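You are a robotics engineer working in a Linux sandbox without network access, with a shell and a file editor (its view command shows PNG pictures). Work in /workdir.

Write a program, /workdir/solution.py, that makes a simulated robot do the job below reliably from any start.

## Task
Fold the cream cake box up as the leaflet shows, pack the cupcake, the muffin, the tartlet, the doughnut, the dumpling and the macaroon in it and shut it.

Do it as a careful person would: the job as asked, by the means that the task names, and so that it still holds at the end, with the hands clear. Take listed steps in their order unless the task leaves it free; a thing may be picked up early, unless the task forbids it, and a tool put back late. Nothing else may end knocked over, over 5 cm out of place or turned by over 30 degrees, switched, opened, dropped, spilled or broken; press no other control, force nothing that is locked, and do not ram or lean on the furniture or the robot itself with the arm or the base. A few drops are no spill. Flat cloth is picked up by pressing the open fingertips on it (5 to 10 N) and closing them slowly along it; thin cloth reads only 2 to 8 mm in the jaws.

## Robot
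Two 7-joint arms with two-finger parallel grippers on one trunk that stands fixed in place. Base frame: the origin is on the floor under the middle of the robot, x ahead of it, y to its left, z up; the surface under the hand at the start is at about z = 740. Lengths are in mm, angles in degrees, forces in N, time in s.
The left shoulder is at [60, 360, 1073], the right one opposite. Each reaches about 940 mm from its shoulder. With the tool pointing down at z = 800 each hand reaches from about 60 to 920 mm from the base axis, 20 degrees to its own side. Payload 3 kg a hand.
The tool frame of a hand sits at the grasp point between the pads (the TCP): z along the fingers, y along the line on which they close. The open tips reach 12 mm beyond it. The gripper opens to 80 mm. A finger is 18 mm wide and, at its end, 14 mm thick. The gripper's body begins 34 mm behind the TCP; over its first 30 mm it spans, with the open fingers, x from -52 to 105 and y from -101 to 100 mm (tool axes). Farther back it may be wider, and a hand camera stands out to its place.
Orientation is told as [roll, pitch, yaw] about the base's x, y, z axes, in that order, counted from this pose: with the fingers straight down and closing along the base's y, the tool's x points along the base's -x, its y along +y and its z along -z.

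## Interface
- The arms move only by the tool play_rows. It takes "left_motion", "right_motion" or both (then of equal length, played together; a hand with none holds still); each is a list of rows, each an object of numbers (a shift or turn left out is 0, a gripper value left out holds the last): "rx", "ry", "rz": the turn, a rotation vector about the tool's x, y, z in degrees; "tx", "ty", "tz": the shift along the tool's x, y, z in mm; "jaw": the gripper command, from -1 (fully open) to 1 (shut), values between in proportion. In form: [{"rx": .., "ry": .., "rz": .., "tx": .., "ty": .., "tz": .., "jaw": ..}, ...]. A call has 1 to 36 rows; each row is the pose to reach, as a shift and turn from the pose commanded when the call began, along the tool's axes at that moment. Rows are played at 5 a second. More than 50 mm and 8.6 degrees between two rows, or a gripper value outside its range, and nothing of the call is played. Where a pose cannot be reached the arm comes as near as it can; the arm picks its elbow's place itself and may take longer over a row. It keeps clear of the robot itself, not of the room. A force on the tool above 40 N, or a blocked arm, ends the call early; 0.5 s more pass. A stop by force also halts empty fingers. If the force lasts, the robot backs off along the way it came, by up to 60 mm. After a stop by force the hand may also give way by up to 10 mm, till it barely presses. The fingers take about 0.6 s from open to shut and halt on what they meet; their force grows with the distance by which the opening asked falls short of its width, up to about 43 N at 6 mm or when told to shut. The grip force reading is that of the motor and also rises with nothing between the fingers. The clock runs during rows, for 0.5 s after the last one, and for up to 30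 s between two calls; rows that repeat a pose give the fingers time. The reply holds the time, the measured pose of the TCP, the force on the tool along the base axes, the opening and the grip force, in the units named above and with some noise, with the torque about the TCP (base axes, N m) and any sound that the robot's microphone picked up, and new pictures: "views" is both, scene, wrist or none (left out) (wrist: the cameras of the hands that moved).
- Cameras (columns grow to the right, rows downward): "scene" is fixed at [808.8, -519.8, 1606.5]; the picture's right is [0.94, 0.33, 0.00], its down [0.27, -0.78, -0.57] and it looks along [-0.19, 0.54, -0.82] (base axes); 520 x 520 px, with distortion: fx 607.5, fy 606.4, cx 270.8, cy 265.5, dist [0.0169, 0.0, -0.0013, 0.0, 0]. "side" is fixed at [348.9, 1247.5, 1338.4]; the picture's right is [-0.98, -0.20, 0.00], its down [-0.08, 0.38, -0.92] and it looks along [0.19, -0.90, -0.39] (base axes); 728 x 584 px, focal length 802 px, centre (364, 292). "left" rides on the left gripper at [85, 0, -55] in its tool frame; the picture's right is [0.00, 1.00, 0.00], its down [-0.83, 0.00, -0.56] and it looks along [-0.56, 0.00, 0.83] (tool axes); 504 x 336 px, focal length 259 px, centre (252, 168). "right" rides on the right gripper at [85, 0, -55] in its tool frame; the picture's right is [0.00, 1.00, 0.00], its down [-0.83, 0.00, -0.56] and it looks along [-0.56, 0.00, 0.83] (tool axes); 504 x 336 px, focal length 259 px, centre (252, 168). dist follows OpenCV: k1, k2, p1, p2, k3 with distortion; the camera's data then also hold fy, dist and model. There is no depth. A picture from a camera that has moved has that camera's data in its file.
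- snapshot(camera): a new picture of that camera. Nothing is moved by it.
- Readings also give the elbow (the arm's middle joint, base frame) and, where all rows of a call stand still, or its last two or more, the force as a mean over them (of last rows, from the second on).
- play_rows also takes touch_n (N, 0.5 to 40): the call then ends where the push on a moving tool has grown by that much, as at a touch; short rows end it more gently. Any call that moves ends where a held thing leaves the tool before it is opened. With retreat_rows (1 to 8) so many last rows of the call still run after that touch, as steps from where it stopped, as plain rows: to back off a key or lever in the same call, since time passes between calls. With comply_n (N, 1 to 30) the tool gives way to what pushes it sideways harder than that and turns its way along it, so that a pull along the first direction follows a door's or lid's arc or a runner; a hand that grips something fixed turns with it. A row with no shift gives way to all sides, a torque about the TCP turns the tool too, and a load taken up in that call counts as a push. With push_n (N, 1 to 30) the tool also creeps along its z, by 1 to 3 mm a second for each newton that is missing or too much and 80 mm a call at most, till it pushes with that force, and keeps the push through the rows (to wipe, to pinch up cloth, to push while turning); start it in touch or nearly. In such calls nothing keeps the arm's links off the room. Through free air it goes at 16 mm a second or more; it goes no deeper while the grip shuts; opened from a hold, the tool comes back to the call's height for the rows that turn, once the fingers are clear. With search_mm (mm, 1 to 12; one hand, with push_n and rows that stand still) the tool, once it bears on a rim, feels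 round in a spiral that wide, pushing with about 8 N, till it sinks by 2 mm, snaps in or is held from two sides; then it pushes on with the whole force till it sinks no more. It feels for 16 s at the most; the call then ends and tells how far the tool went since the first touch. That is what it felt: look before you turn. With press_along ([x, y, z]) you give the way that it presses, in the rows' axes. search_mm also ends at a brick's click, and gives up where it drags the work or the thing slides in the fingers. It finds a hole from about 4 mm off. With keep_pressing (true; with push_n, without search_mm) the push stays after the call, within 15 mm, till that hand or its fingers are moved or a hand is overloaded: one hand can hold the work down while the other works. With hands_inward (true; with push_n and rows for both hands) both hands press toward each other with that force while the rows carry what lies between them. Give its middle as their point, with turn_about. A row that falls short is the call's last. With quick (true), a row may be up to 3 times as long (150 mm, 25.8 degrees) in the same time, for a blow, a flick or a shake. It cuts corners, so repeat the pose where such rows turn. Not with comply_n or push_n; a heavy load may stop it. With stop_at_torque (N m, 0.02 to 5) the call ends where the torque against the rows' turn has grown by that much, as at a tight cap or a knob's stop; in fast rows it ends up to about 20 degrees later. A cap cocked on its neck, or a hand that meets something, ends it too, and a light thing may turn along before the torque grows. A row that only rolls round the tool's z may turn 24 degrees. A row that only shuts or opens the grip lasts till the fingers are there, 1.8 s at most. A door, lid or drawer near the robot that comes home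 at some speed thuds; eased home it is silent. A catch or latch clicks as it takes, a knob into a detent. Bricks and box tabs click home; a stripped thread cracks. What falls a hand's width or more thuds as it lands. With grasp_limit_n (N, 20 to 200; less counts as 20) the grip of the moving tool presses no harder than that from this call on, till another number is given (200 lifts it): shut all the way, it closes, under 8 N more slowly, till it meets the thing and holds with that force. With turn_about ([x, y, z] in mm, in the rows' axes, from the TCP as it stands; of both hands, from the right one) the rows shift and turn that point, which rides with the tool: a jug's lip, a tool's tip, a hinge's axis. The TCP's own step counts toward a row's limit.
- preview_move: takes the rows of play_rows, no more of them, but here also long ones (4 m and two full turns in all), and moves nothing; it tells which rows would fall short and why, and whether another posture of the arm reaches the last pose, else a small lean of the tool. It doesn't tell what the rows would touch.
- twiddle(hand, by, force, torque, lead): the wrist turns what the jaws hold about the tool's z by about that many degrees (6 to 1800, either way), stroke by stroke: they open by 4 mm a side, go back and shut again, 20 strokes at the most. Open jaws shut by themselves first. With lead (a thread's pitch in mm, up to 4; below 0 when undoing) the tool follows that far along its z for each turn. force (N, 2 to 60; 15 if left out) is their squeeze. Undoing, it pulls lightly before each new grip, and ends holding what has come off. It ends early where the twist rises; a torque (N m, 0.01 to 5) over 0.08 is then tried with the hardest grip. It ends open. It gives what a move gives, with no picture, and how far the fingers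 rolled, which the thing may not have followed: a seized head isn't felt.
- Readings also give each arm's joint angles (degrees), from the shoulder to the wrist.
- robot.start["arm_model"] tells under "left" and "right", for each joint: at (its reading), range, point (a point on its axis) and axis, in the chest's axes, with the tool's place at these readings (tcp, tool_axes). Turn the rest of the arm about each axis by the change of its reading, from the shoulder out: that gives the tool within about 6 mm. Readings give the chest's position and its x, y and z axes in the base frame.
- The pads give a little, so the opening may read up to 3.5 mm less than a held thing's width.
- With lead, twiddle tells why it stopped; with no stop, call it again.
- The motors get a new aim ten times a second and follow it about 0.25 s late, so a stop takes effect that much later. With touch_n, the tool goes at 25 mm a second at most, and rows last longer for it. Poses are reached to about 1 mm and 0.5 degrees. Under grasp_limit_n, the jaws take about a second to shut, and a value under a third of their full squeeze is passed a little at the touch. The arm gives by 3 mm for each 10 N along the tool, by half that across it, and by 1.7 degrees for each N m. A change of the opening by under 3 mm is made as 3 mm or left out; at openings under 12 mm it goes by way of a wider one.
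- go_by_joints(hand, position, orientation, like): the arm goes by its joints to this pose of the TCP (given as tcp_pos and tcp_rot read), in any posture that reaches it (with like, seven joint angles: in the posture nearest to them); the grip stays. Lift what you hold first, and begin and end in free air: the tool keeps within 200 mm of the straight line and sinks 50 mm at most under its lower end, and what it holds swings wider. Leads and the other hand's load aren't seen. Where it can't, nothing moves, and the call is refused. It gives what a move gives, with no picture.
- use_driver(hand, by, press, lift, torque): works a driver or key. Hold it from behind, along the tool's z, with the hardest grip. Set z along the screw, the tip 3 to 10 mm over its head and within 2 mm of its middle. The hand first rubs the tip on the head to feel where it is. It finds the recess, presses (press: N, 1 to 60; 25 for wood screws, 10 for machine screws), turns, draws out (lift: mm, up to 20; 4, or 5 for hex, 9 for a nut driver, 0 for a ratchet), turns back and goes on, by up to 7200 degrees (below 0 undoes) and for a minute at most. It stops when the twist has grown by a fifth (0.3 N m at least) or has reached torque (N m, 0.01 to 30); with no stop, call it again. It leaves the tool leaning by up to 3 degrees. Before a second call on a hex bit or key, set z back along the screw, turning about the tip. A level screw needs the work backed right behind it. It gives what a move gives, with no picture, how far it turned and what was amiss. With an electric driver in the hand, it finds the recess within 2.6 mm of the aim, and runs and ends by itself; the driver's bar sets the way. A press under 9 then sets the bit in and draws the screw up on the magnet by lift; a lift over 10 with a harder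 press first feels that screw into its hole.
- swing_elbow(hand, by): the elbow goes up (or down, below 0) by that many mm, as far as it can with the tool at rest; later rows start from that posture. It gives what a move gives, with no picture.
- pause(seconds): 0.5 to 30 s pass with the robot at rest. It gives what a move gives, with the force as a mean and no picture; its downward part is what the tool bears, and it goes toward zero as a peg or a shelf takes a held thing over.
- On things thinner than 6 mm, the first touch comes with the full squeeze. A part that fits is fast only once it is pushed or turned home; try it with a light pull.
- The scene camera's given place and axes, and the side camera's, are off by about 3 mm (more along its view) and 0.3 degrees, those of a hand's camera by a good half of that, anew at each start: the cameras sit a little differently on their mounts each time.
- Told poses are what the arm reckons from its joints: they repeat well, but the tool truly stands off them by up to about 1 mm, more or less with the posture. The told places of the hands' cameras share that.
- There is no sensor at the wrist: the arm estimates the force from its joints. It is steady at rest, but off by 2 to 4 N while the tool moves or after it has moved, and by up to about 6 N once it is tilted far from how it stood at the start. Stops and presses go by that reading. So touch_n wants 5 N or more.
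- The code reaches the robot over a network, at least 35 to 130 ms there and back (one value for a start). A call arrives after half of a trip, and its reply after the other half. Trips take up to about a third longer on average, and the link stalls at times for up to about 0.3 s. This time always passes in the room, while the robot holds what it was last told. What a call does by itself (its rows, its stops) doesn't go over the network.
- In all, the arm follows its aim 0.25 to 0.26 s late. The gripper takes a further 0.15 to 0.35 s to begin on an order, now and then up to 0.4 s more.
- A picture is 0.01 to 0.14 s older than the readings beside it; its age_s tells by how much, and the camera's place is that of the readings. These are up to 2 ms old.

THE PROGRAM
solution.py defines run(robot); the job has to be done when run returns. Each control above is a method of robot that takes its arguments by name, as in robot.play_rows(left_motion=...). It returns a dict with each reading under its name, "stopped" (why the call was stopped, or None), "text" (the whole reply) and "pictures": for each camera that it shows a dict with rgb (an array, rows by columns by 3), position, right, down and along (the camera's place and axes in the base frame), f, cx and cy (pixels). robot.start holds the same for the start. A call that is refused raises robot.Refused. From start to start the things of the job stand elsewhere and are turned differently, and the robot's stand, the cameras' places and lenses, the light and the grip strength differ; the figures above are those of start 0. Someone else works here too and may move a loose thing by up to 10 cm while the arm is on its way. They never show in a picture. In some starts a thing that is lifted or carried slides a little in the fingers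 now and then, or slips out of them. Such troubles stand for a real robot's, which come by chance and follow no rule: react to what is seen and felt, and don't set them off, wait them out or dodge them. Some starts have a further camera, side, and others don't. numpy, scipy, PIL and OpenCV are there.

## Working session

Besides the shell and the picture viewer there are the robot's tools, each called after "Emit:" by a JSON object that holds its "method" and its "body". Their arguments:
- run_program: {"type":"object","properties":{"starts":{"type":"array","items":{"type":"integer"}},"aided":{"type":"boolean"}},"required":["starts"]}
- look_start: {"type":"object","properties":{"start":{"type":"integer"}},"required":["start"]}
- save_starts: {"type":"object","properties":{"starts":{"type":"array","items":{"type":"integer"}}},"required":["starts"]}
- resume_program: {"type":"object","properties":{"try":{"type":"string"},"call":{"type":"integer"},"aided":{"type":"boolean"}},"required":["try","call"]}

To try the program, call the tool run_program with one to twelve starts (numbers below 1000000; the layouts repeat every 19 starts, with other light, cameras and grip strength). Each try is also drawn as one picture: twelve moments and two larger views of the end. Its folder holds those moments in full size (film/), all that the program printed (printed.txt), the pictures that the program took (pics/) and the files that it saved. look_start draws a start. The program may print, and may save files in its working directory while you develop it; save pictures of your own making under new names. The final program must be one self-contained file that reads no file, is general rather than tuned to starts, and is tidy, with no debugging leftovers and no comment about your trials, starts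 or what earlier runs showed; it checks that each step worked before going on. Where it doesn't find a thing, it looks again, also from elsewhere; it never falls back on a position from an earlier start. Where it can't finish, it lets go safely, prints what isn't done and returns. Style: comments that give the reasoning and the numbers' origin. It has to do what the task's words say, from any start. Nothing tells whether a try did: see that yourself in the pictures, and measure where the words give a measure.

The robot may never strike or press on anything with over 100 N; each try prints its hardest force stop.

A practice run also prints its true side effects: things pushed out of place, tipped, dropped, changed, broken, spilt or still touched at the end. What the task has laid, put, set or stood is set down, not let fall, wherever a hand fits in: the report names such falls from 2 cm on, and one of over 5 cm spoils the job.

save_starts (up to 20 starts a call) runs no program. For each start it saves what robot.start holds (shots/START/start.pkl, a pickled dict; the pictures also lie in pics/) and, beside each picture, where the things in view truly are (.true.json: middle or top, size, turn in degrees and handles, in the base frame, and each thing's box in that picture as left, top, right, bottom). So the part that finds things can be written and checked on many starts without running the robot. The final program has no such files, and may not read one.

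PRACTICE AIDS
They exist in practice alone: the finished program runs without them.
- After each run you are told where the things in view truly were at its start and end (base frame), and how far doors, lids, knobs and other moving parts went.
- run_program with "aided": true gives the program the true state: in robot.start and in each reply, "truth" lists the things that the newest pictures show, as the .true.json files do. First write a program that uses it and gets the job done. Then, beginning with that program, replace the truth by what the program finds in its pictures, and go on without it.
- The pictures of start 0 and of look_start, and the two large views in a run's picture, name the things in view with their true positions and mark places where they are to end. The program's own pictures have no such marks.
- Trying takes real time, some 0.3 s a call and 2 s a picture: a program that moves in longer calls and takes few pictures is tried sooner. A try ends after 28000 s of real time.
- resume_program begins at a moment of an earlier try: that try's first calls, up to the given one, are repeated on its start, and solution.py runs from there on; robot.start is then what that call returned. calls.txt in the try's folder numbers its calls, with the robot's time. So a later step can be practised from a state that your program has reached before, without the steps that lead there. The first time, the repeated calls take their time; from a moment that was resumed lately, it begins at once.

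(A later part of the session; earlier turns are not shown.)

Emit:
{"method": "run_program", "body": {"starts": [5016,5017,5018,5019,5020,5021,5022,5023,5024,5025,5026,5027]}}

```text
start 5016: the program ran to its end; ended at 1436 s after 998 calls; force stops 0; side effects: none; picture: runs/153_start5016/film.png
truly, at the start (base frame, mm): cream cake box middle [572.0, 117.0, 741.0], turned 1.0 degrees; cupcake middle [590.0, -228.0, 754.0], turned -3.0 degrees; cream cake box inside top [572.0, 119.0, 743.0], turned 1.0 degrees; muffin middle [720.0, -254.0, 755.0], turned -153.0 degrees; tartlet middle [611.0, -96.0, 752.0], turned 5.0 degrees; doughnut middle [448.0, -168.0, 754.0], turned 89.0 degrees; dumpling middle [528.0, -154.0, 755.0], turned -11.0 degrees; macaroon middle [733.0, -76.0, 755.0], turned 81.0 degrees; cream cake box back wall middle [570.0, 215.0, 741.0], turned to -0.0 degrees (shut 90.0, open 0.0); cream cake box left side middle [452.0, 115.0, 741.0], turned to 0.0 degrees (shut 90.0, open 0.0); cream cake box left back ear middle [450.0, 212.0, 741.0], turned to 0.0 degrees (shut 90.0, open 0.0); cream cake box inner wall middle [575.0, -31.0, 741.0], turned to 0.0 degrees (shut 90.0, open 0.0); cream cake box front wall middle [574.0, 19.0, 741.0], turned to -0.0 degrees (shut 90.0, open 0.0); cream cake box lid middle [569.0, 308.0, 741.0], turned to 0.0 degrees (shut 90.0, open 0.0); cream cake box left front ear middle [454.0, 14.0, 741.0], turned to -0.0 degrees (shut 90.0, open 0.0); cream cake box left lid wing middle [458.0, 309.0, 741.0], turned to 0.0 degrees (shut 90.0, open 0.0)
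truly, at the end (base frame, mm): cream cake box middle [556.0, 178.0, 741.0], turned -11.0 degrees; cupcake middle [605.0, 146.0, 757.0], turned -3.0 degrees; cream cake box inside top [556.0, 180.0, 743.0], turned -11.0 degrees; muffin middle [498.0, 168.0, 758.0], turned -154.0 degrees; tartlet middle [562.0, 210.0, 755.0], turned 5.0 degrees; doughnut middle [551.0, 158.0, 757.0], turned 89.0 degrees; dumpling middle [506.0, 220.0, 758.0], turned -11.0 degrees; macaroon middle [617.0, 198.0, 758.0], turned 81.0 degrees; cream cake box back wall middle [571.0, 254.0, 763.0], turned to 87.8 degrees (shut 90.0, open 0.0); cream cake box left back ear middle [497.0, 265.0, 763.0], turned to 89.4 degrees (shut 90.0, open 0.0); cream cake box right back ear middle [644.0, 235.0, 763.0], turned to 89.4 degrees (shut 90.0, open 0.0); cream cake box wall top middle [541.0, 106.0, 785.0], turned to 85.8 degrees (shut 90.0, open 0.0); cream cake box lid middle [557.0, 185.0, 782.0], turned to 94.4 degrees (shut 90.0, open 0.0); cream cake box right front ear middle [612.0, 92.0, 763.0], turned to 89.5 degrees (shut 90.0, open 0.0); cream cake box front wall middle [541.0, 103.0, 763.0], turned to 89.3 degrees (shut 90.0, open 0.0); cream cake box inner wall middle [542.0, 110.0, 764.0], turned to 93.2 degrees (shut 90.0, open 0.0)
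truly, parts that move: cream cake box back wall turns from 90 (shut) to 0 (open) degrees: -0 at the start, -0.1 to 90.6 on the way, 87.8 at the end; cream cake box left side turns from 90 (shut) to 0 (open) degrees: 0 at the start, 0 to 152.8 on the way, 89.5 at the end; cream cake box left back ear turns from 90 (shut) to 0 (open) degrees: 0 at the start, -52.9 to 142 on the way, 89.4 at the end; cream cake box inner wall turns from 90 (shut) to 0 (open) degrees: 0 at the start, -1.5 to 103.2 on the way, 93.2 at the end; cream cake box front wall turns from 90 (shut) to 0 (open) degrees: -0 at the start, -0 to 90.7 on the way, 89.3 at the end; cream cake box lid turns from 90 (shut) to 0 (open) degrees: 0 at the start, -2.1 to 94.4 on the way, 94.4 at the end; cream cake box left front ear turns from 90 (shut) to 0 (open) degrees: -0 at the start, -53 to 129 on the way, 89.5 at the end; cream cake box left lid wing turns from 90 (shut) to 0 (open) degrees: 0 at the start, 0 to 158.8 on the way, 89.6 at the end
Setback: the hands found no room at the left side
The box is folded, packed and shut.

start 5017: the program ran to its end; ended at 1616 s after 1005 calls; force stops 0; side effects: none; picture: runs/153_start5017/film.png
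truly, at the start (base frame, mm): cream cake box middle [552.0, 118.0, 741.0], turned -9.0 degrees; cupcake middle [383.0, -326.0, 754.0], turned -102.0 degrees; cream cake box inside top [552.0, 120.0, 743.0], turned -9.0 degrees; muffin middle [615.0, -231.0, 755.0], turned 42.0 degrees; tartlet middle [656.0, -146.0, 752.0], turned -150.0 degrees; doughnut middle [534.0, -325.0, 754.0], turned -160.0 degrees; dumpling middle [522.0, -151.0, 755.0], turned 54.0 degrees; macaroon middle [455.0, -370.0, 755.0], turned 89.0 degrees; cream cake box front wall middle [537.0, 21.0, 741.0], turned to -0.0 degrees (shut 90.0, open 0.0); cream cake box right front ear middle [655.0, 0.0, 741.0], turned to -0.0 degrees (shut 90.0, open 0.0); cream cake box wall top middle [533.0, -4.0, 741.0], turned to -0.0 degrees (shut 90.0, open 0.0); cream cake box inner wall middle [529.0, -28.0, 741.0], turned to 0.0 degrees (shut 90.0, open 0.0); cream cake box right side middle [671.0, 99.0, 741.0], turned to 0.0 degrees (shut 90.0, open 0.0); leaflet middle [844.0, -75.0, 873.0], turned -92.0 degrees; cream cake box left front ear middle [417.0, 38.0, 741.0], turned to -0.0 degrees (shut 90.0, open 0.0); cream cake box back wall middle [568.0, 215.0, 741.0], turned to -0.0 degrees (shut 90.0, open 0.0)
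truly, at the end (base frame, mm): cream cake box middle [568.0, 143.0, 741.0], turned -6.0 degrees; cupcake middle [619.0, 112.0, 757.0], turned -101.0 degrees; cream cake box inside top [568.0, 145.0, 743.0], turned -6.0 degrees; muffin middle [518.0, 180.0, 758.0], turned 42.0 degrees; tartlet middle [624.0, 168.0, 755.0], turned -149.0 degrees; doughnut middle [565.0, 118.0, 757.0], turned -160.0 degrees; dumpling middle [572.0, 176.0, 758.0], turned 54.0 degrees; macaroon middle [510.0, 126.0, 758.0], turned 89.0 degrees; cream cake box back wall middle [576.0, 220.0, 763.0], turned to 87.2 degrees (shut 90.0, open 0.0); cream cake box left back ear middle [501.0, 224.0, 763.0], turned to 89.5 degrees (shut 90.0, open 0.0); cream cake box right back ear middle [650.0, 209.0, 763.0], turned to 89.5 degrees (shut 90.0, open 0.0); cream cake box wall top middle [561.0, 70.0, 785.0], turned to 86.0 degrees (shut 90.0, open 0.0); cream cake box lid middle [569.0, 150.0, 782.0], turned to 95.0 degrees (shut 90.0, open 0.0); cream cake box front wall middle [560.0, 67.0, 763.0], turned to 89.3 degrees (shut 90.0, open 0.0); cream cake box inner wall middle [561.0, 74.0, 764.0], turned to 93.1 degrees (shut 90.0, open 0.0); cream cake box right front ear middle [632.0, 63.0, 763.0], turned to 89.5 degrees (shut 90.0, open 0.0)
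truly, parts that move: cream cake box front wall turns from 90 (shut) to 0 (open) degrees: -0 at the start, -0 to 90.6 on the way, 89.3 at the end; cream cake box right front ear turns from 90 (shut) to 0 (open) degrees: -0 at the start, -34.7 to 129 on the way, 89.5 at the end; cream cake box wall top turns from 90 (shut) to 0 (open) degrees: -0 at the start, -0 to 98.6 on the way, 86 at the end; cream cake box inner wall turns from 90 (shut) to 0 (open) degrees: 0 at the start, -1.4 to 107.7 on the way, 93.1 at the end; cream cake box right side turns from 90 (shut) to 0 (open) degrees: 0 at the start, 0 to 148.2 on the way, 89.6 at the end; cream cake box left front ear turns from 90 (shut) to 0 (open) degrees: -0 at the start, -50.2 to 130.4 on the way, 89.5 at the end; cream cake box back wall turns from 90 (shut) to 0 (open) degrees: -0 at the start, -0.1 to 90.6 on the way, 87.2 at the end; cream cake box left back ear turns from 90 (shut) to 0 (open) degrees: 0 at the start, -50.2 to 140.3 on the way, 89.5 at the end
Setback: a pose was out of reach
Setback: a pose was out of reach
Setback: a pose was out of reach
Setback: a pose was out of reach
Setback: a pose was out of reach
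The box is folded, packed and shut.

start 5018: the program ran to its end; ended at 1426 s after 887 calls; force stops 0; side effects: none; picture: runs/153_start5018/film.png
truly, at the start (base frame, mm): cream cake box middle [508.0, 101.0, 741.0], turned 3.0 degrees; cupcake middle [413.0, -88.0, 754.0], turned 136.0 degrees; cream cake box inside top [508.0, 103.0, 743.0], turned 3.0 degrees; muffin middle [713.0, -21.0, 755.0], turned 141.0 degrees; tartlet middle [433.0, -195.0, 752.0], turned -25.0 degrees; doughnut middle [570.0, -135.0, 754.0], turned 98.0 degrees; dumpling middle [720.0, 69.0, 755.0], turned 6.0 degrees; macaroon middle [654.0, -188.0, 755.0], turned 100.0 degrees; cream cake box right lid wing middle [609.0, 300.0, 741.0], turned to 0.0 degrees (shut 90.0, open 0.0); cream cake box right back ear middle [624.0, 204.0, 741.0], turned to 0.0 degrees (shut 90.0, open 0.0); cream cake box lid middle [499.0, 292.0, 741.0], turned to 0.0 degrees (shut 90.0, open 0.0); cream cake box back wall middle [503.0, 199.0, 741.0], turned to -0.0 degrees (shut 90.0, open 0.0); cream cake box lid flap middle [494.0, 380.0, 741.0], turned to 0.0 degrees (shut 90.0, open 0.0); cream cake box right side middle [629.0, 107.0, 741.0], turned to 0.0 degrees (shut 90.0, open 0.0); leaflet middle [886.0, 132.0, 873.0], turned -88.0 degrees; cream cake box left lid wing middle [388.0, 289.0, 741.0], turned to 0.0 degrees (shut 90.0, open 0.0)
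truly, at the end (base frame, mm): cream cake box middle [505.0, 163.0, 741.0], turned -4.0 degrees; cupcake middle [561.0, 192.0, 757.0], turned 134.0 degrees; cream cake box inside top [505.0, 165.0, 743.0], turned -4.0 degrees; muffin middle [452.0, 199.0, 758.0], turned 141.0 degrees; tartlet middle [556.0, 137.0, 755.0], turned -25.0 degrees; doughnut middle [503.0, 141.0, 757.0], turned 99.0 degrees; dumpling middle [512.0, 194.0, 758.0], turned 5.0 degrees; macaroon middle [449.0, 146.0, 758.0], turned 100.0 degrees; cream cake box back wall middle [510.0, 241.0, 763.0], turned to 87.2 degrees (shut 90.0, open 0.0); cream cake box left back ear middle [435.0, 241.0, 763.0], turned to 89.5 degrees (shut 90.0, open 0.0); cream cake box right back ear middle [584.0, 232.0, 763.0], turned to 89.5 degrees (shut 90.0, open 0.0); cream cake box wall top middle [500.0, 90.0, 785.0], turned to 87.6 degrees (shut 90.0, open 0.0); cream cake box lid middle [505.0, 170.0, 782.0], turned to 95.1 degrees (shut 90.0, open 0.0); cream cake box front wall middle [500.0, 86.0, 763.0], turned to 89.3 degrees (shut 90.0, open 0.0); cream cake box inner wall middle [500.0, 94.0, 764.0], turned to 91.4 degrees (shut 90.0, open 0.0); cream cake box lid flap middle [500.0, 98.0, 761.0], turned to 84.5 degrees (shut 90.0, open 0.0)
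truly, parts that move: cream cake box right lid wing turns from 90 (shut) to 0 (open) degrees: 0 at the start, 0 to 160.9 on the way, 90.3 at the end; cream cake box right back ear turns from 90 (shut) to 0 (open) degrees: 0 at the start, -40 to 139.9 on the way, 89.5 at the end; cream cake box lid turns from 90 (shut) to 0 (open) degrees: 0 at the start, -2.1 to 95.1 on the way, 95.1 at the end; cream cake box back wall turns from 90 (shut) to 0 (open) degrees: -0 at the start, -0.1 to 90.6 on the way, 87.2 at the end; cream cake box lid flap turns from 90 (shut) to 0 (open) degrees: 0 at the start, -0.8 to 110.4 on the way, 84.5 at the end; cream cake box right side turns from 90 (shut) to 0 (open) degrees: 0 at the start, 0 to 149.5 on the way, 89.6 at the end; cream cake box left lid wing turns from 90 (shut) to 0 (open) degrees: 0 at the start, 0 to 163.4 on the way, 90.1 at the end; cream cake box left back ear turns from 90 (shut) to 0 (open) degrees: 0 at the start, -55.4 to 141.5 on the way, 89.5 at the end
Setback: the pastry has been moved
Setback: the box seems to have been moved
The box is folded, packed and shut.

start 5019: the program ran to its end; ended at 1445 s after 815 calls; force stops 0; side effects: none; picture: runs/153_start5019/film.png
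truly, at the start (base frame, mm): cream cake box middle [700.0, 170.0, 741.0], turned -16.0 degrees; cupcake middle [646.0, -133.0, 754.0], turned 88.0 degrees; cream cake box inside top [700.0, 172.0, 743.0], turned -16.0 degrees; muffin middle [528.0, -93.0, 755.0], turned 71.0 degrees; tartlet middle [565.0, -221.0, 752.0], turned -165.0 degrees; doughnut middle [800.0, -245.0, 754.0], turned -129.0 degrees; dumpling middle [624.0, -60.0, 755.0], turned 104.0 degrees; macaroon middle [769.0, -102.0, 755.0], turned 109.0 degrees; cream cake box left side middle [584.0, 204.0, 741.0], turned to 0.0 degrees (shut 90.0, open 0.0); cream cake box left front ear middle [556.0, 108.0, 741.0], turned to -0.0 degrees (shut 90.0, open 0.0); cream cake box left back ear middle [612.0, 298.0, 741.0], turned to 0.0 degrees (shut 90.0, open 0.0); cream cake box front wall middle [672.0, 76.0, 741.0], turned to -0.0 degrees (shut 90.0, open 0.0); cream cake box back wall middle [728.0, 264.0, 741.0], turned to -0.0 degrees (shut 90.0, open 0.0); cream cake box wall top middle [665.0, 52.0, 741.0], turned to -0.0 degrees (shut 90.0, open 0.0); cream cake box left lid wing middle [648.0, 388.0, 741.0], turned to 0.0 degrees (shut 90.0, open 0.0); cream cake box inner wall middle [658.0, 29.0, 741.0], turned to 0.0 degrees (shut 90.0, open 0.0)
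truly, at the end (base frame, mm): cream cake box middle [636.0, 102.0, 741.0], turned -10.0 degrees; cupcake middle [586.0, 143.0, 757.0], turned 89.0 degrees; cream cake box inside top [636.0, 104.0, 743.0], turned -10.0 degrees; muffin middle [689.0, 123.0, 758.0], turned 70.0 degrees; tartlet middle [683.0, 72.0, 755.0], turned -165.0 degrees; doughnut middle [580.0, 89.0, 757.0], turned -129.0 degrees; dumpling middle [641.0, 136.0, 758.0], turned 104.0 degrees; macaroon middle [633.0, 84.0, 758.0], turned 109.0 degrees; cream cake box back wall middle [649.0, 179.0, 763.0], turned to 87.2 degrees (shut 90.0, open 0.0); cream cake box left back ear middle [575.0, 187.0, 763.0], turned to 89.5 degrees (shut 90.0, open 0.0); cream cake box right back ear middle [722.0, 162.0, 763.0], turned to 89.5 degrees (shut 90.0, open 0.0); cream cake box wall top middle [624.0, 30.0, 785.0], turned to 82.0 degrees (shut 90.0, open 0.0); cream cake box lid middle [637.0, 109.0, 782.0], turned to 94.8 degrees (shut 90.0, open 0.0); cream cake box front wall middle [623.0, 26.0, 763.0], turned to 89.4 degrees (shut 90.0, open 0.0); cream cake box right front ear middle [695.0, 18.0, 763.0], turned to 89.5 degrees (shut 90.0, open 0.0); cream cake box inner wall middle [624.0, 33.0, 764.0], turned to 97.0 degrees (shut 90.0, open 0.0)
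truly, parts that move: cream cake box left side turns from 90 (shut) to 0 (open) degrees: 0 at the start, 0 to 150.2 on the way, 89.5 at the end; cream cake box left front ear turns from 90 (shut) to 0 (open) degrees: -0 at the start, -35.3 to 129.3 on the way, 89.5 at the end; cream cake box left back ear turns from 90 (shut) to 0 (open) degrees: 0 at the start, -35.9 to 143.1 on the way, 89.5 at the end; cream cake box front wall turns from 90 (shut) to 0 (open) degrees: -0 at the start, -0.1 to 90.6 on the way, 89.4 at the end; cream cake box back wall turns from 90 (shut) to 0 (open) degrees: -0 at the start, -0.1 to 90.6 on the way, 87.2 at the end; cream cake box wall top turns from 90 (shut) to 0 (open) degrees: -0 at the start, -0 to 98.7 on the way, 82 at the end; cream cake box left lid wing turns from 90 (shut) to 0 (open) degrees: 0 at the start, 0 to 159 on the way, 89.3 at the end; cream cake box inner wall turns from 90 (shut) to 0 (open) degrees: 0 at the start, -1.4 to 105.5 on the way, 97 at the end
Setback: the pastry has been moved
The box is folded, packed and shut.

start 5020: the program ran to its end; ended at 1470 s after 928 calls; force stops 1, the hardest at 50 N; side effects: none; picture: runs/153_start5020/film.png
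truly, at the start (base frame, mm): cream cake box middle [584.0, 150.0, 741.0], turned 0.0 degrees; cupcake middle [466.0, -120.0, 754.0], turned 124.0 degrees; cream cake box inside top [584.0, 152.0, 743.0], turned 0.0 degrees; muffin middle [565.0, -83.0, 755.0], turned 15.0 degrees; tartlet middle [477.0, -211.0, 752.0], turned -88.0 degrees; doughnut middle [648.0, -83.0, 754.0], turned 21.0 degrees; dumpling middle [593.0, -291.0, 755.0], turned -113.0 degrees; macaroon middle [612.0, -189.0, 755.0], turned -29.0 degrees; cream cake box right side middle [704.0, 150.0, 741.0], turned to 0.0 degrees (shut 90.0, open 0.0); cream cake box front wall middle [583.0, 52.0, 741.0], turned to -0.0 degrees (shut 90.0, open 0.0); cream cake box back wall middle [584.0, 249.0, 741.0], turned to -0.0 degrees (shut 90.0, open 0.0); cream cake box wall top middle [583.0, 27.0, 741.0], turned to -0.0 degrees (shut 90.0, open 0.0); cream cake box right front ear middle [704.0, 49.0, 741.0], turned to -0.0 degrees (shut 90.0, open 0.0); cream cake box right back ear middle [705.0, 247.0, 741.0], turned to 0.0 degrees (shut 90.0, open 0.0); cream cake box inner wall middle [583.0, 3.0, 741.0], turned to 0.0 degrees (shut 90.0, open 0.0); cream cake box left side middle [463.0, 151.0, 741.0], turned to 0.0 degrees (shut 90.0, open 0.0)
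truly, at the end (base frame, mm): cream cake box middle [543.0, 154.0, 741.0], turned 1.0 degrees; cupcake middle [486.0, 185.0, 757.0], turned 124.0 degrees; cream cake box inside top [543.0, 156.0, 743.0], turned 1.0 degrees; muffin middle [541.0, 188.0, 758.0], turned 16.0 degrees; tartlet middle [595.0, 135.0, 755.0], turned -89.0 degrees; doughnut middle [595.0, 187.0, 757.0], turned 22.0 degrees; dumpling middle [494.0, 133.0, 758.0], turned -114.0 degrees; macaroon middle [542.0, 135.0, 758.0], turned -29.0 degrees; cream cake box back wall middle [542.0, 232.0, 763.0], turned to 87.2 degrees (shut 90.0, open 0.0); cream cake box left back ear middle [467.0, 226.0, 763.0], turned to 89.4 degrees (shut 90.0, open 0.0); cream cake box right back ear middle [616.0, 229.0, 763.0], turned to 89.4 degrees (shut 90.0, open 0.0); cream cake box wall top middle [545.0, 81.0, 785.0], turned to 86.7 degrees (shut 90.0, open 0.0); cream cake box lid middle [543.0, 161.0, 782.0], turned to 94.9 degrees (shut 90.0, open 0.0); cream cake box front wall middle [545.0, 78.0, 763.0], turned to 89.3 degrees (shut 90.0, open 0.0); cream cake box inner wall middle [545.0, 85.0, 764.0], turned to 92.3 degrees (shut 90.0, open 0.0); cream cake box lid flap middle [545.0, 89.0, 762.0], turned to 84.7 degrees (shut 90.0, open 0.0)
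truly, parts that move: cream cake box right side turns from 90 (shut) to 0 (open) degrees: 0 at the start, 0 to 147.4 on the way, 89.5 at the end; cream cake box front wall turns from 90 (shut) to 0 (open) degrees: -0 at the start, -0.1 to 90.9 on the way, 89.3 at the end; cream cake box back wall turns from 90 (shut) to 0 (open) degrees: -0 at the start, -0.1 to 90.6 on the way, 87.2 at the end; cream cake box wall top turns from 90 (shut) to 0 (open) degrees: -0 at the start, -0 to 98.6 on the way, 86.7 at the end; cream cake box right front ear turns from 90 (shut) to 0 (open) degrees: -0 at the start, -31.2 to 129.4 on the way, 89.5 at the end; cream cake box right back ear turns from 90 (shut) to 0 (open) degrees: 0 at the start, -13.2 to 140 on the way, 89.4 at the end; cream cake box inner wall turns from 90 (shut) to 0 (open) degrees: 0 at the start, -1.4 to 105.8 on the way, 92.3 at the end; cream cake box left side turns from 90 (shut) to 0 (open) degrees: 0 at the start, 0 to 154.1 on the way, 89.5 at the end
Setback: stopped in row 25 (left hand): the force on the tool passed its limit at 50 N (the readings are from after the stop); the commanded pose is now the measured one
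Setback: the pastry has been moved
The box is folded, packed and shut.

start 5021: the program ran to its end; ended at 1488 s after 863 calls; force stops 1, the hardest at 42 N; side effects: none; picture: runs/153_start5021/film.png
truly, at the start (base frame, mm): cream cake box middle [465.0, 131.0, 741.0], turned -8.0 degrees; cupcake middle [354.0, -88.0, 754.0], turned 126.0 degrees; cream cake box inside top [465.0, 133.0, 743.0], turned -8.0 degrees; muffin middle [445.0, -232.0, 755.0], turned 104.0 degrees; tartlet middle [650.0, -258.0, 752.0], turned 85.0 degrees; doughnut middle [609.0, -63.0, 754.0], turned -55.0 degrees; dumpling middle [468.0, -137.0, 755.0], turned -26.0 degrees; macaroon middle [605.0, -163.0, 755.0], turned 9.0 degrees; cream cake box back wall middle [479.0, 229.0, 741.0], turned to -0.0 degrees (shut 90.0, open 0.0); leaflet middle [769.0, 193.0, 873.0], turned -94.0 degrees; cream cake box right back ear middle [598.0, 211.0, 741.0], turned to 0.0 degrees (shut 90.0, open 0.0); cream cake box right side middle [584.0, 114.0, 741.0], turned to 0.0 degrees (shut 90.0, open 0.0); cream cake box right lid wing middle [602.0, 308.0, 741.0], turned to 0.0 degrees (shut 90.0, open 0.0); cream cake box lid middle [492.0, 321.0, 741.0], turned to 0.0 degrees (shut 90.0, open 0.0); cream cake box left back ear middle [359.0, 245.0, 741.0], turned to 0.0 degrees (shut 90.0, open 0.0); cream cake box front wall middle [451.0, 34.0, 741.0], turned to -0.0 degrees (shut 90.0, open 0.0)
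truly, at the end (base frame, mm): cream cake box middle [459.0, 172.0, 741.0], turned -7.0 degrees; cupcake middle [461.0, 204.0, 757.0], turned 127.0 degrees; cream cake box inside top [459.0, 174.0, 743.0], turned -7.0 degrees; muffin middle [508.0, 141.0, 758.0], turned 105.0 degrees; tartlet middle [402.0, 154.0, 755.0], turned 83.0 degrees; doughnut middle [517.0, 196.0, 757.0], turned -56.0 degrees; dumpling middle [406.0, 209.0, 758.0], turned -24.0 degrees; macaroon middle [457.0, 151.0, 758.0], turned 9.0 degrees; cream cake box back wall middle [468.0, 249.0, 763.0], turned to 87.2 degrees (shut 90.0, open 0.0); cream cake box left back ear middle [394.0, 254.0, 763.0], turned to 89.4 degrees (shut 90.0, open 0.0); cream cake box right back ear middle [542.0, 236.0, 763.0], turned to 89.4 degrees (shut 90.0, open 0.0); cream cake box wall top middle [451.0, 99.0, 785.0], turned to 86.4 degrees (shut 90.0, open 0.0); cream cake box lid middle [460.0, 179.0, 781.0], turned to 95.4 degrees (shut 90.0, open 0.0); cream cake box front wall middle [450.0, 96.0, 763.0], turned to 89.3 degrees (shut 90.0, open 0.0); cream cake box inner wall middle [451.0, 103.0, 764.0], turned to 92.6 degrees (shut 90.0, open 0.0); cream cake box right front ear middle [522.0, 91.0, 763.0], turned to 89.5 degrees (shut 90.0, open 0.0)
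truly, parts that move: cream cake box back wall turns from 90 (shut) to 0 (open) degrees: -0 at the start, -0.2 to 90.6 on the way, 87.2 at the end; cream cake box right back ear turns from 90 (shut) to 0 (open) degrees: 0 at the start, -27.9 to 139.4 on the way, 89.4 at the end; cream cake box right side turns from 90 (shut) to 0 (open) degrees: 0 at the start, 0 to 146.6 on the way, 89.6 at the end; cream cake box right lid wing turns from 90 (shut) to 0 (open) degrees: 0 at the start, 0 to 156.2 on the way, 89.4 at the end; cream cake box lid turns from 90 (shut) to 0 (open) degrees: 0 at the start, -2.2 to 95.4 on the way, 95.4 at the end; cream cake box left back ear turns from 90 (shut) to 0 (open) degrees: 0 at the start, -56.6 to 142.3 on the way, 89.4 at the end; cream cake box front wall turns from 90 (shut) to 0 (open) degrees: -0 at the start, -0 to 90.2 on the way, 89.3 at the end; cream cake box left lid wing turns from 90 (shut) to 0 (open) degrees: 0 at the start, 0 to 163.4 on the way, 90.3 at the end
Setback: the pastry has been moved
Setback: stopped in row 6 (left hand): the force on the tool passed its limit at 42 N (the readings are from after the stop); the commanded pose is now the measured one
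The box is folded, packed and shut.

start 5022: the program ran to its end; ended at 1409 s after 821 calls; force stops 3, the hardest at 40 N; side effects: none; picture: runs/153_start5022/film.png
truly, at the start (base frame, mm): cream cake box middle [501.0, 270.0, 741.0], turned -22.0 degrees; cupcake middle [459.0, -41.0, 754.0], turned 129.0 degrees; cream cake box inside top [501.0, 272.0, 743.0], turned -22.0 degrees; muffin middle [471.0, -146.0, 755.0], turned 15.0 degrees; tartlet middle [559.0, 18.0, 752.0], turned -137.0 degrees; doughnut middle [638.0, -84.0, 754.0], turned -11.0 degrees; dumpling middle [680.0, 31.0, 755.0], turned -80.0 degrees; macaroon middle [550.0, -185.0, 755.0], turned 46.0 degrees; cream cake box back wall middle [537.0, 361.0, 741.0], turned to -0.0 degrees (shut 90.0, open 0.0); cream cake box lid middle [572.0, 448.0, 741.0], turned to 0.0 degrees (shut 90.0, open 0.0); cream cake box right back ear middle [649.0, 316.0, 741.0], turned to 0.0 degrees (shut 90.0, open 0.0); cream cake box right lid wing middle [676.0, 409.0, 741.0], turned to 0.0 degrees (shut 90.0, open 0.0); cream cake box right side middle [613.0, 225.0, 741.0], turned to 0.0 degrees (shut 90.0, open 0.0); cream cake box left back ear middle [425.0, 406.0, 741.0], turned to 0.0 degrees (shut 90.0, open 0.0); cream cake box left lid wing middle [470.0, 492.0, 741.0], turned to 0.0 degrees (shut 90.0, open 0.0); cream cake box lid flap middle [605.0, 530.0, 741.0], turned to 0.0 degrees (shut 90.0, open 0.0)
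truly, at the end (base frame, mm): cream cake box middle [496.0, 258.0, 741.0], turned -11.0 degrees; cupcake middle [448.0, 299.0, 757.0], turned 129.0 degrees; cream cake box inside top [496.0, 259.0, 743.0], turned -11.0 degrees; muffin middle [543.0, 226.0, 758.0], turned 16.0 degrees; tartlet middle [502.0, 289.0, 755.0], turned -136.0 degrees; doughnut middle [493.0, 236.0, 757.0], turned -11.0 degrees; dumpling middle [555.0, 277.0, 758.0], turned -81.0 degrees; macaroon middle [438.0, 247.0, 758.0], turned 47.0 degrees; cream cake box back wall middle [510.0, 334.0, 763.0], turned to 87.2 degrees (shut 90.0, open 0.0); cream cake box left back ear middle [436.0, 344.0, 763.0], turned to 89.3 degrees (shut 90.0, open 0.0); cream cake box right back ear middle [583.0, 316.0, 763.0], turned to 89.3 degrees (shut 90.0, open 0.0); cream cake box wall top middle [482.0, 185.0, 785.0], turned to 83.8 degrees (shut 90.0, open 0.0); cream cake box lid middle [497.0, 265.0, 782.0], turned to 94.9 degrees (shut 90.0, open 0.0); cream cake box front wall middle [482.0, 182.0, 763.0], turned to 89.3 degrees (shut 90.0, open 0.0); cream cake box right front ear middle [553.0, 172.0, 763.0], turned to 89.5 degrees (shut 90.0, open 0.0); cream cake box inner wall middle [483.0, 189.0, 764.0], turned to 95.2 degrees (shut 90.0, open 0.0)
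truly, parts that move: cream cake box back wall turns from 90 (shut) to 0 (open) degrees: -0 at the start, -0.1 to 90.6 on the way, 87.2 at the end; cream cake box lid turns from 90 (shut) to 0 (open) degrees: 0 at the start, -2.3 to 94.9 on the way, 94.9 at the end; cream cake box right back ear turns from 90 (shut) to 0 (open) degrees: 0 at the start, -16.9 to 140.1 on the way, 89.3 at the end; cream cake box right lid wing turns from 90 (shut) to 0 (open) degrees: 0 at the start, 0 to 162.5 on the way, 91.1 at the end; cream cake box right side turns from 90 (shut) to 0 (open) degrees: 0 at the start, 0 to 149.8 on the way, 89.5 at the end; cream cake box left back ear turns from 90 (shut) to 0 (open) degrees: 0 at the start, -27.9 to 139.4 on the way, 89.3 at the end; cream cake box left lid wing turns from 90 (shut) to 0 (open) degrees: 0 at the start, 0 to 162.1 on the way, 89.7 at the end; cream cake box lid flap turns from 90 (shut) to 0 (open) degrees: 0 at the start, -0.2 to 108.8 on the way, 84.6 at the end
Setback: stopped in row 18 (left hand): the force on the tool passed its limit at 40 N (the readings are from after the stop); the commanded pose is now the measured one
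Setback: stopped in row 5 (left hand): the force on the tool passed its limit at 40 N (the readings are from after the stop); the commanded pose is now the measured one
Setback: stopped in row 4 (left hand): the force on the tool passed its limit at 40 N (the readings are from after the stop); the commanded pose is now the measured one
The box is folded, packed and shut.

start 5023: the program ran to its end; ended at 1428 s after 844 calls; force stops 4, the hardest at 58 N; side effects: none; picture: runs/153_start5023/film.png
truly, at the start (base frame, mm): cream cake box middle [522.0, 244.0, 741.0], turned 43.0 degrees; cupcake middle [667.0, -93.0, 754.0], turned -30.0 degrees; cream cake box inside top [521.0, 246.0, 743.0], turned 43.0 degrees; muffin middle [632.0, 32.0, 755.0], turned 93.0 degrees; tartlet middle [407.0, 65.0, 752.0], turned 75.0 degrees; doughnut middle [481.0, -40.0, 754.0], turned 144.0 degrees; dumpling middle [573.0, -198.0, 755.0], turned 93.0 degrees; macaroon middle [563.0, -18.0, 755.0], turned -63.0 degrees; cream cake box right side middle [610.0, 327.0, 741.0], turned to 0.0 degrees (shut 90.0, open 0.0); cream cake box right front ear middle [678.0, 254.0, 741.0], turned to -0.0 degrees (shut 90.0, open 0.0); leaflet middle [827.0, 243.0, 873.0], turned -104.0 degrees; cream cake box right back ear middle [543.0, 398.0, 741.0], turned to 0.0 degrees (shut 90.0, open 0.0); cream cake box front wall middle [589.0, 173.0, 741.0], turned to -0.0 degrees (shut 90.0, open 0.0); cream cake box wall top middle [606.0, 155.0, 741.0], turned to -0.0 degrees (shut 90.0, open 0.0); cream cake box back wall middle [455.0, 316.0, 741.0], turned to -0.0 degrees (shut 90.0, open 0.0); cream cake box inner wall middle [623.0, 137.0, 741.0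], turned to 0.0 degrees (shut 90.0, open 0.0)
truly, at the end (base frame, mm): cream cake box middle [493.0, 238.0, 741.0], turned 1.0 degrees; cupcake middle [551.0, 217.0, 757.0], turned -29.0 degrees; cream cake box inside top [493.0, 239.0, 743.0], turned 1.0 degrees; muffin middle [550.0, 270.0, 758.0], turned 94.0 degrees; tartlet middle [496.0, 269.0, 755.0], turned 76.0 degrees; doughnut middle [496.0, 216.0, 757.0], turned 144.0 degrees; dumpling middle [440.0, 216.0, 758.0], turned 91.0 degrees; macaroon middle [438.0, 269.0, 758.0], turned -63.0 degrees; cream cake box back wall middle [492.0, 315.0, 763.0], turned to 87.5 degrees (shut 90.0, open 0.0); cream cake box right back ear middle [567.0, 313.0, 763.0], turned to 89.3 degrees (shut 90.0, open 0.0); cream cake box left back ear middle [417.0, 310.0, 763.0], turned to 89.3 degrees (shut 90.0, open 0.0); cream cake box wall top middle [495.0, 164.0, 785.0], turned to 80.9 degrees (shut 90.0, open 0.0); cream cake box lid middle [493.0, 245.0, 782.0], turned to 94.5 degrees (shut 90.0, open 0.0); cream cake box front wall middle [495.0, 161.0, 763.0], turned to 89.4 degrees (shut 90.0, open 0.0); cream cake box inner wall middle [495.0, 168.0, 764.0], turned to 98.0 degrees (shut 90.0, open 0.0); cream cake box lid flap middle [495.0, 172.0, 762.0], turned to 85.2 degrees (shut 90.0, open 0.0)
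truly, parts that move: cream cake box right side turns from 90 (shut) to 0 (open) degrees: 0 at the start, 0 to 150.9 on the way, 89.5 at the end; cream cake box right front ear turns from 90 (shut) to 0 (open) degrees: -0 at the start, -45.7 to 130.3 on the way, 89.5 at the end; cream cake box right back ear turns from 90 (shut) to 0 (open) degrees: 0 at the start, -45.7 to 141.9 on the way, 89.3 at the end; cream cake box front wall turns from 90 (shut) to 0 (open) degrees: -0 at the start, -0.1 to 90.7 on the way, 89.4 at the end; cream cake box wall top turns from 90 (shut) to 0 (open) degrees: -0 at the start, -0 to 97.8 on the way, 80.9 at the end; cream cake box back wall turns from 90 (shut) to 0 (open) degrees: -0 at the start, -0.2 to 90.6 on the way, 87.5 at the end; cream cake box inner wall turns from 90 (shut) to 0 (open) degrees: 0 at the start, -1.4 to 106.8 on the way, 98 at the end; cream cake box left back ear turns from 90 (shut) to 0 (open) degrees: 0 at the start, -52.1 to 139.4 on the way, 89.3 at the end
Setback: stopped in row 27 (left hand): the force on the tool passed its limit at 40 N (the readings are from after the stop); the commanded pose is now the measured one
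Setback: stopped in row 28 (left hand): the force on the tool passed its limit at 40 N (the readings are from after the stop); the commanded pose is now the measured one
Setback: stopped in row 36 (left hand): the force on the tool passed its limit at 40 N (the readings are from after the stop); the commanded pose is now the measured one
Looking again: the arms were in a tangle
Setback: the hands found no room at the front wall
Setback: the box seems to have been moved
Setback: stopped in row 23 (left hand): the force on the tool passed its limit at 58 N (the readings are from after the stop); the commanded pose is now the measured one
The box is folded, packed and shut.

start 5024: the program ran to its end; ended at 1661 s after 963 calls; force stops 0; side effects: none; picture: runs/153_start5024/film.png
truly, at the start (base frame, mm): cream cake box middle [662.0, 133.0, 741.0], turned -3.0 degrees; cupcake middle [519.0, -62.0, 754.0], turned -92.0 degrees; cream cake box inside top [663.0, 135.0, 743.0], turned -3.0 degrees; muffin middle [491.0, -217.0, 755.0], turned 9.0 degrees; tartlet middle [425.0, -32.0, 752.0], turned 10.0 degrees; doughnut middle [654.0, -116.0, 754.0], turned -1.0 degrees; dumpling middle [582.0, -167.0, 755.0], turned -97.0 degrees; macaroon middle [710.0, -196.0, 755.0], turned 151.0 degrees; cream cake box left back ear middle [547.0, 236.0, 741.0], turned to 0.0 degrees (shut 90.0, open 0.0); cream cake box left lid wing middle [560.0, 332.0, 741.0], turned to 0.0 degrees (shut 90.0, open 0.0); cream cake box left side middle [542.0, 139.0, 741.0], turned to 0.0 degrees (shut 90.0, open 0.0); cream cake box back wall middle [667.0, 232.0, 741.0], turned to -0.0 degrees (shut 90.0, open 0.0); cream cake box lid middle [671.0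, 325.0, 741.0], turned to 0.0 degrees (shut 90.0, open 0.0); cream cake box left front ear middle [538.0, 39.0, 741.0], turned to -0.0 degrees (shut 90.0, open 0.0); cream cake box lid flap middle [675.0, 413.0, 741.0], turned to 0.0 degrees (shut 90.0, open 0.0); cream cake box front wall middle [658.0, 35.0, 741.0], turned to -0.0 degrees (shut 90.0, open 0.0)
truly, at the end (base frame, mm): cream cake box middle [571.0, 136.0, 741.0], turned -3.0 degrees; cupcake middle [572.0, 170.0, 757.0], turned -92.0 degrees; cream cake box inside top [571.0, 138.0, 743.0], turned -3.0 degrees; muffin middle [517.0, 118.0, 758.0], turned 9.0 degrees; tartlet middle [626.0, 166.0, 755.0], turned 11.0 degrees; doughnut middle [518.0, 171.0, 757.0], turned -1.0 degrees; dumpling middle [570.0, 118.0, 758.0], turned -98.0 degrees; macaroon middle [625.0, 109.0, 758.0], turned 149.0 degrees; cream cake box back wall middle [575.0, 214.0, 763.0], turned to 87.2 degrees (shut 90.0, open 0.0); cream cake box left back ear middle [500.0, 213.0, 763.0], turned to 89.4 degrees (shut 90.0, open 0.0); cream cake box right back ear middle [649.0, 206.0, 763.0], turned to 89.5 degrees (shut 90.0, open 0.0); cream cake box wall top middle [567.0, 63.0, 785.0], turned to 86.2 degrees (shut 90.0, open 0.0); cream cake box lid middle [571.0, 143.0, 782.0], turned to 95.0 degrees (shut 90.0, open 0.0); cream cake box front wall middle [567.0, 60.0, 763.0], turned to 89.3 degrees (shut 90.0, open 0.0); cream cake box inner wall middle [568.0, 67.0, 764.0], turned to 92.9 degrees (shut 90.0, open 0.0); cream cake box lid flap middle [568.0, 71.0, 762.0], turned to 84.5 degrees (shut 90.0, open 0.0)
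truly, parts that move: cream cake box left back ear turns from 90 (shut) to 0 (open) degrees: 0 at the start, -52 to 141 on the way, 89.4 at the end; cream cake box left lid wing turns from 90 (shut) to 0 (open) degrees: 0 at the start, 0 to 160.8 on the way, 89.7 at the end; cream cake box left side turns from 90 (shut) to 0 (open) degrees: 0 at the start, -0.1 to 152.5 on the way, 89.6 at the end; cream cake box back wall turns from 90 (shut) to 0 (open) degrees: -0 at the start, -0.1 to 90.6 on the way, 87.2 at the end; cream cake box lid turns from 90 (shut) to 0 (open) degrees: 0 at the start, -2.1 to 95 on the way, 95 at the end; cream cake box left front ear turns from 90 (shut) to 0 (open) degrees: -0 at the start, -52.1 to 129.6 on the way, 89.5 at the end; cream cake box lid flap turns from 90 (shut) to 0 (open) degrees: 0 at the start, -1 to 109 on the way, 84.5 at the end; cream cake box front wall turns from 90 (shut) to 0 (open) degrees: -0 at the start, -0 to 90.4 on the way, 89.3 at the end
Setback: the card is not pinned
Setback: the card is not pinned
Setback: the card is not pinned
Setback: the card is not pinned
Setback: the card is not pinned
Setback: the card is not pinned
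Setback: the pastry has been moved
The box is folded, packed and shut.

start 5025: the program ran to its end; ended at 1756 s after 1016 calls; force stops 1, the hardest at 42 N; side effects: none; picture: runs/153_start5025/film.png
truly, at the start (base frame, mm): cream cake box middle [585.0, 302.0, 741.0], turned 24.0 degrees; cupcake middle [536.0, -37.0, 754.0], turned 132.0 degrees; cream cake box inside top [584.0, 303.0, 743.0], turned 24.0 degrees; muffin middle [455.0, -47.0, 755.0], turned 56.0 degrees; tartlet middle [660.0, -173.0, 752.0], turned 0.0 degrees; doughnut middle [452.0, 59.0, 754.0], turned -134.0 degrees; dumpling middle [669.0, -23.0, 755.0], turned -82.0 degrees; macaroon middle [582.0, 64.0, 755.0], turned 101.0 degrees; cream cake box back wall middle [544.0, 391.0, 741.0], turned to -0.0 degrees (shut 90.0, open 0.0); cream cake box left back ear middle [435.0, 341.0, 741.0], turned to 0.0 degrees (shut 90.0, open 0.0); cream cake box left side middle [475.0, 252.0, 741.0], turned to 0.0 degrees (shut 90.0, open 0.0); cream cake box lid middle [506.0, 476.0, 741.0], turned to -0.0 degrees (shut 90.0, open 0.0); cream cake box left lid wing middle [404.0, 432.0, 741.0], turned to 0.0 degrees (shut 90.0, open 0.0); cream cake box right back ear middle [654.0, 440.0, 741.0], turned to 0.0 degrees (shut 90.0, open 0.0); cream cake box front wall middle [626.0, 212.0, 741.0], turned to -0.0 degrees (shut 90.0, open 0.0); cream cake box right side middle [695.0, 351.0, 741.0], turned to 0.0 degrees (shut 90.0, open 0.0)
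truly, at the end (base frame, mm): cream cake box middle [542.0, 219.0, 741.0], turned -6.0 degrees; cupcake middle [491.0, 255.0, 757.0], turned 131.0 degrees; cream cake box inside top [542.0, 221.0, 743.0], turned -6.0 degrees; muffin middle [593.0, 193.0, 758.0], turned 54.0 degrees; tartlet middle [488.0, 202.0, 755.0], turned -1.0 degrees; doughnut middle [598.0, 244.0, 757.0], turned -149.0 degrees; dumpling middle [542.0, 200.0, 758.0], turned -81.0 degrees; macaroon middle [547.0, 253.0, 758.0], turned 100.0 degrees; cream cake box back wall middle [550.0, 296.0, 763.0], turned to 87.3 degrees (shut 90.0, open 0.0); cream cake box right back ear middle [624.0, 285.0, 763.0], turned to 89.6 degrees (shut 90.0, open 0.0); cream cake box left back ear middle [475.0, 299.0, 763.0], turned to 89.6 degrees (shut 90.0, open 0.0); cream cake box wall top middle [535.0, 146.0, 785.0], turned to 81.3 degrees (shut 90.0, open 0.0); cream cake box lid middle [543.0, 226.0, 781.0], turned to 95.3 degrees (shut 90.0, open 0.0); cream cake box front wall middle [535.0, 143.0, 763.0], turned to 89.4 degrees (shut 90.0, open 0.0); cream cake box inner wall middle [535.0, 150.0, 764.0], turned to 97.6 degrees (shut 90.0, open 0.0); cream cake box right front ear middle [607.0, 139.0, 763.0], turned to 89.5 degrees (shut 90.0, open 0.0)
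truly, parts that move: cream cake box back wall turns from 90 (shut) to 0 (open) degrees: -0 at the start, -0.1 to 90.6 on the way, 87.3 at the end; cream cake box left back ear turns from 90 (shut) to 0 (open) degrees: 0 at the start, -57.2 to 141 on the way, 89.6 at the end; cream cake box left side turns from 90 (shut) to 0 (open) degrees: 0 at the start, 0 to 154.1 on the way, 89.6 at the end; cream cake box lid turns from 90 (shut) to 0 (open) degrees: -0 at the start, -2.2 to 95.3 on the way, 95.3 at the end; cream cake box left lid wing turns from 90 (shut) to 0 (open) degrees: 0 at the start, 0 to 165 on the way, 90.8 at the end; cream cake box right back ear turns from 90 (shut) to 0 (open) degrees: 0 at the start, -47.7 to 142.5 on the way, 89.6 at the end; cream cake box front wall turns from 90 (shut) to 0 (open) degrees: -0 at the start, -0.1 to 90.3 on the way, 89.4 at the end; cream cake box right side turns from 90 (shut) to 0 (open) degrees: 0 at the start, 0 to 151.6 on the way, 89.6 at the end
Setback: the hands found no room at the right front ear
Setback: a pose was out of reach
Setback: stopped in row 8 (left hand): the force on the tool passed its limit at 42 N (the readings are from after the stop); the commanded pose is now the measured one
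The box is folded, packed and shut.

start 5026: the program ran to its end; ended at 1698 s after 1159 calls; force stops 0; side effects: none; picture: runs/153_start5026/film.png
truly, at the start (base frame, mm): cream cake box middle [636.0, 64.0, 741.0], turned -12.0 degrees; cupcake middle [492.0, -150.0, 754.0], turned -154.0 degrees; cream cake box inside top [637.0, 65.0, 743.0], turned -12.0 degrees; muffin middle [591.0, -185.0, 755.0], turned -128.0 degrees; tartlet middle [471.0, -275.0, 752.0], turned 101.0 degrees; doughnut middle [559.0, -358.0, 754.0], turned 46.0 degrees; dumpling middle [818.0, -194.0, 755.0], turned 92.0 degrees; macaroon middle [716.0, -247.0, 755.0], turned -104.0 degrees; cream cake box left side middle [518.0, 89.0, 741.0], turned to 0.0 degrees (shut 90.0, open 0.0); cream cake box left front ear middle [497.0, -9.0, 741.0], turned to -0.0 degrees (shut 90.0, open 0.0); cream cake box left back ear middle [539.0, 184.0, 741.0], turned to 0.0 degrees (shut 90.0, open 0.0); cream cake box front wall middle [615.0, -33.0, 741.0], turned to -0.0 degrees (shut 90.0, open 0.0); cream cake box wall top middle [610.0, -57.0, 741.0], turned to -0.0 degrees (shut 90.0, open 0.0); cream cake box back wall middle [657.0, 160.0, 741.0], turned to -0.0 degrees (shut 90.0, open 0.0); cream cake box inner wall middle [605.0, -81.0, 741.0], turned to 0.0 degrees (shut 90.0, open 0.0); cream cake box left lid wing middle [569.0, 277.0, 741.0], turned to 0.0 degrees (shut 90.0, open 0.0)
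truly, at the end (base frame, mm): cream cake box middle [638.0, 104.0, 741.0], turned -4.0 degrees; cupcake middle [641.0, 136.0, 757.0], turned -154.0 degrees; cream cake box inside top [638.0, 105.0, 743.0], turned -4.0 degrees; muffin middle [691.0, 130.0, 758.0], turned -128.0 degrees; tartlet middle [687.0, 80.0, 755.0], turned 101.0 degrees; doughnut middle [582.0, 85.0, 757.0], turned 46.0 degrees; dumpling middle [583.0, 139.0, 758.0], turned 93.0 degrees; macaroon middle [636.0, 84.0, 758.0], turned -104.0 degrees; cream cake box back wall middle [643.0, 181.0, 763.0], turned to 87.2 degrees (shut 90.0, open 0.0); cream cake box left back ear middle [568.0, 181.0, 763.0], turned to 89.6 degrees (shut 90.0, open 0.0); cream cake box right back ear middle [717.0, 172.0, 763.0], turned to 89.6 degrees (shut 90.0, open 0.0); cream cake box wall top middle [633.0, 30.0, 785.0], turned to 81.7 degrees (shut 90.0, open 0.0); cream cake box lid middle [638.0, 111.0, 782.0], turned to 94.8 degrees (shut 90.0, open 0.0); cream cake box front wall middle [633.0, 27.0, 763.0], turned to 89.4 degrees (shut 90.0, open 0.0); cream cake box inner wall middle [634.0, 34.0, 764.0], turned to 97.2 degrees (shut 90.0, open 0.0); cream cake box lid flap middle [634.0, 38.0, 762.0], turned to 84.8 degrees (shut 90.0, open 0.0)
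truly, parts that move: cream cake box left side turns from 90 (shut) to 0 (open) degrees: 0 at the start, 0 to 150.5 on the way, 89.5 at the end; cream cake box left front ear turns from 90 (shut) to 0 (open) degrees: -0 at the start, -36.7 to 129.3 on the way, 89.5 at the end; cream cake box left back ear turns from 90 (shut) to 0 (open) degrees: 0 at the start, -37.2 to 141.4 on the way, 89.6 at the end; cream cake box front wall turns from 90 (shut) to 0 (open) degrees: -0 at the start, -0 to 89.8 on the way, 89.4 at the end; cream cake box wall top turns from 90 (shut) to 0 (open) degrees: -0 at the start, -0 to 98.6 on the way, 81.7 at the end; cream cake box back wall turns from 90 (shut) to 0 (open) degrees: -0 at the start, -1.8 to 90.6 on the way, 87.2 at the end; cream cake box inner wall turns from 90 (shut) to 0 (open) degrees: 0 at the start, -1.4 to 108.4 on the way, 97.2 at the end; cream cake box left lid wing turns from 90 (shut) to 0 (open) degrees: 0 at the start, 0 to 163.4 on the way, 89.9 at the end
Setback: the hands found no room at the left side
Setback: the hands found no room at the left side
The box is folded, packed and shut.

start 5027: the program ran to its end; ended at 1627 s after 911 calls; force stops 0; side effects: none; picture: runs/153_start5027/film.png
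truly, at the start (base frame, mm): cream cake box middle [644.0, 217.0, 741.0], turned -1.0 degrees; cupcake middle [617.0, -25.0, 754.0], turned -24.0 degrees; cream cake box inside top [644.0, 219.0, 743.0], turned -1.0 degrees; muffin middle [699.0, -113.0, 755.0], turned -17.0 degrees; tartlet middle [734.0, -22.0, 752.0], turned 41.0 degrees; doughnut middle [691.0, -238.0, 754.0], turned -2.0 degrees; dumpling middle [807.0, -197.0, 755.0], turned -13.0 degrees; macaroon middle [787.0, -117.0, 755.0], turned -7.0 degrees; cream cake box left side middle [524.0, 220.0, 741.0], turned to 0.0 degrees (shut 90.0, open 0.0); cream cake box left front ear middle [521.0, 120.0, 741.0], turned to -0.0 degrees (shut 90.0, open 0.0); cream cake box left back ear middle [526.0, 318.0, 741.0], turned to 0.0 degrees (shut 90.0, open 0.0); cream cake box front wall middle [642.0, 119.0, 741.0], turned to -0.0 degrees (shut 90.0, open 0.0); cream cake box wall top middle [641.0, 94.0, 741.0], turned to -0.0 degrees (shut 90.0, open 0.0); cream cake box inner wall middle [641.0, 70.0, 741.0], turned to 0.0 degrees (shut 90.0, open 0.0); cream cake box back wall middle [647.0, 315.0, 741.0], turned to -0.0 degrees (shut 90.0, open 0.0); cream cake box left lid wing middle [538.0, 414.0, 741.0], turned to 0.0 degrees (shut 90.0, open 0.0)
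truly, at the end (base frame, mm): cream cake box middle [605.0, 154.0, 741.0], turned -10.0 degrees; cupcake middle [609.0, 188.0, 757.0], turned -23.0 degrees; cream cake box inside top [606.0, 156.0, 743.0], turned -10.0 degrees; muffin middle [555.0, 196.0, 758.0], turned -17.0 degrees; tartlet middle [663.0, 175.0, 755.0], turned 41.0 degrees; doughnut middle [652.0, 125.0, 757.0], turned -2.0 degrees; dumpling middle [603.0, 135.0, 758.0], turned -13.0 degrees; macaroon middle [552.0, 143.0, 758.0], turned -10.0 degrees; cream cake box back wall middle [619.0, 230.0, 763.0], turned to 87.2 degrees (shut 90.0, open 0.0); cream cake box left back ear middle [544.0, 239.0, 763.0], turned to 89.5 degrees (shut 90.0, open 0.0); cream cake box right back ear middle [692.0, 213.0, 763.0], turned to 89.5 degrees (shut 90.0, open 0.0); cream cake box wall top middle [592.0, 82.0, 785.0], turned to 82.2 degrees (shut 90.0, open 0.0); cream cake box lid middle [606.0, 161.0, 782.0], turned to 94.6 degrees (shut 90.0, open 0.0); cream cake box front wall middle [592.0, 78.0, 763.0], turned to 89.4 degrees (shut 90.0, open 0.0); cream cake box right front ear middle [663.0, 69.0, 763.0], turned to 89.5 degrees (shut 90.0, open 0.0); cream cake box inner wall middle [593.0, 85.0, 764.0], turned to 96.8 degrees (shut 90.0, open 0.0)
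truly, parts that move: cream cake box left side turns from 90 (shut) to 0 (open) degrees: 0 at the start, -0.1 to 145.8 on the way, 89.4 at the end; cream cake box left front ear turns from 90 (shut) to 0 (open) degrees: -0 at the start, -7.5 to 129.5 on the way, 89.5 at the end; cream cake box left back ear turns from 90 (shut) to 0 (open) degrees: 0 at the start, -22.4 to 140.4 on the way, 89.5 at the end; cream cake box front wall turns from 90 (shut) to 0 (open) degrees: -0 at the start, -0 to 90.6 on the way, 89.4 at the end; cream cake box wall top turns from 90 (shut) to 0 (open) degrees: -0 at the start, -0 to 98.5 on the way, 82.2 at the end; cream cake box inner wall turns from 90 (shut) to 0 (open) degrees: 0 at the start, -1.4 to 104.4 on the way, 96.8 at the end; cream cake box back wall turns from 90 (shut) to 0 (open) degrees: -0 at the start, -0.3 to 90.6 on the way, 87.2 at the end; cream cake box left lid wing turns from 90 (shut) to 0 (open) degrees: 0 at the start, 0 to 156.9 on the way, 89.7 at the end
Setback: the hands found no room at the right front ear
Setback: the hands found no room at the front wall
Setback: the pastry has been moved
The box is folded, packed and shut.
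```

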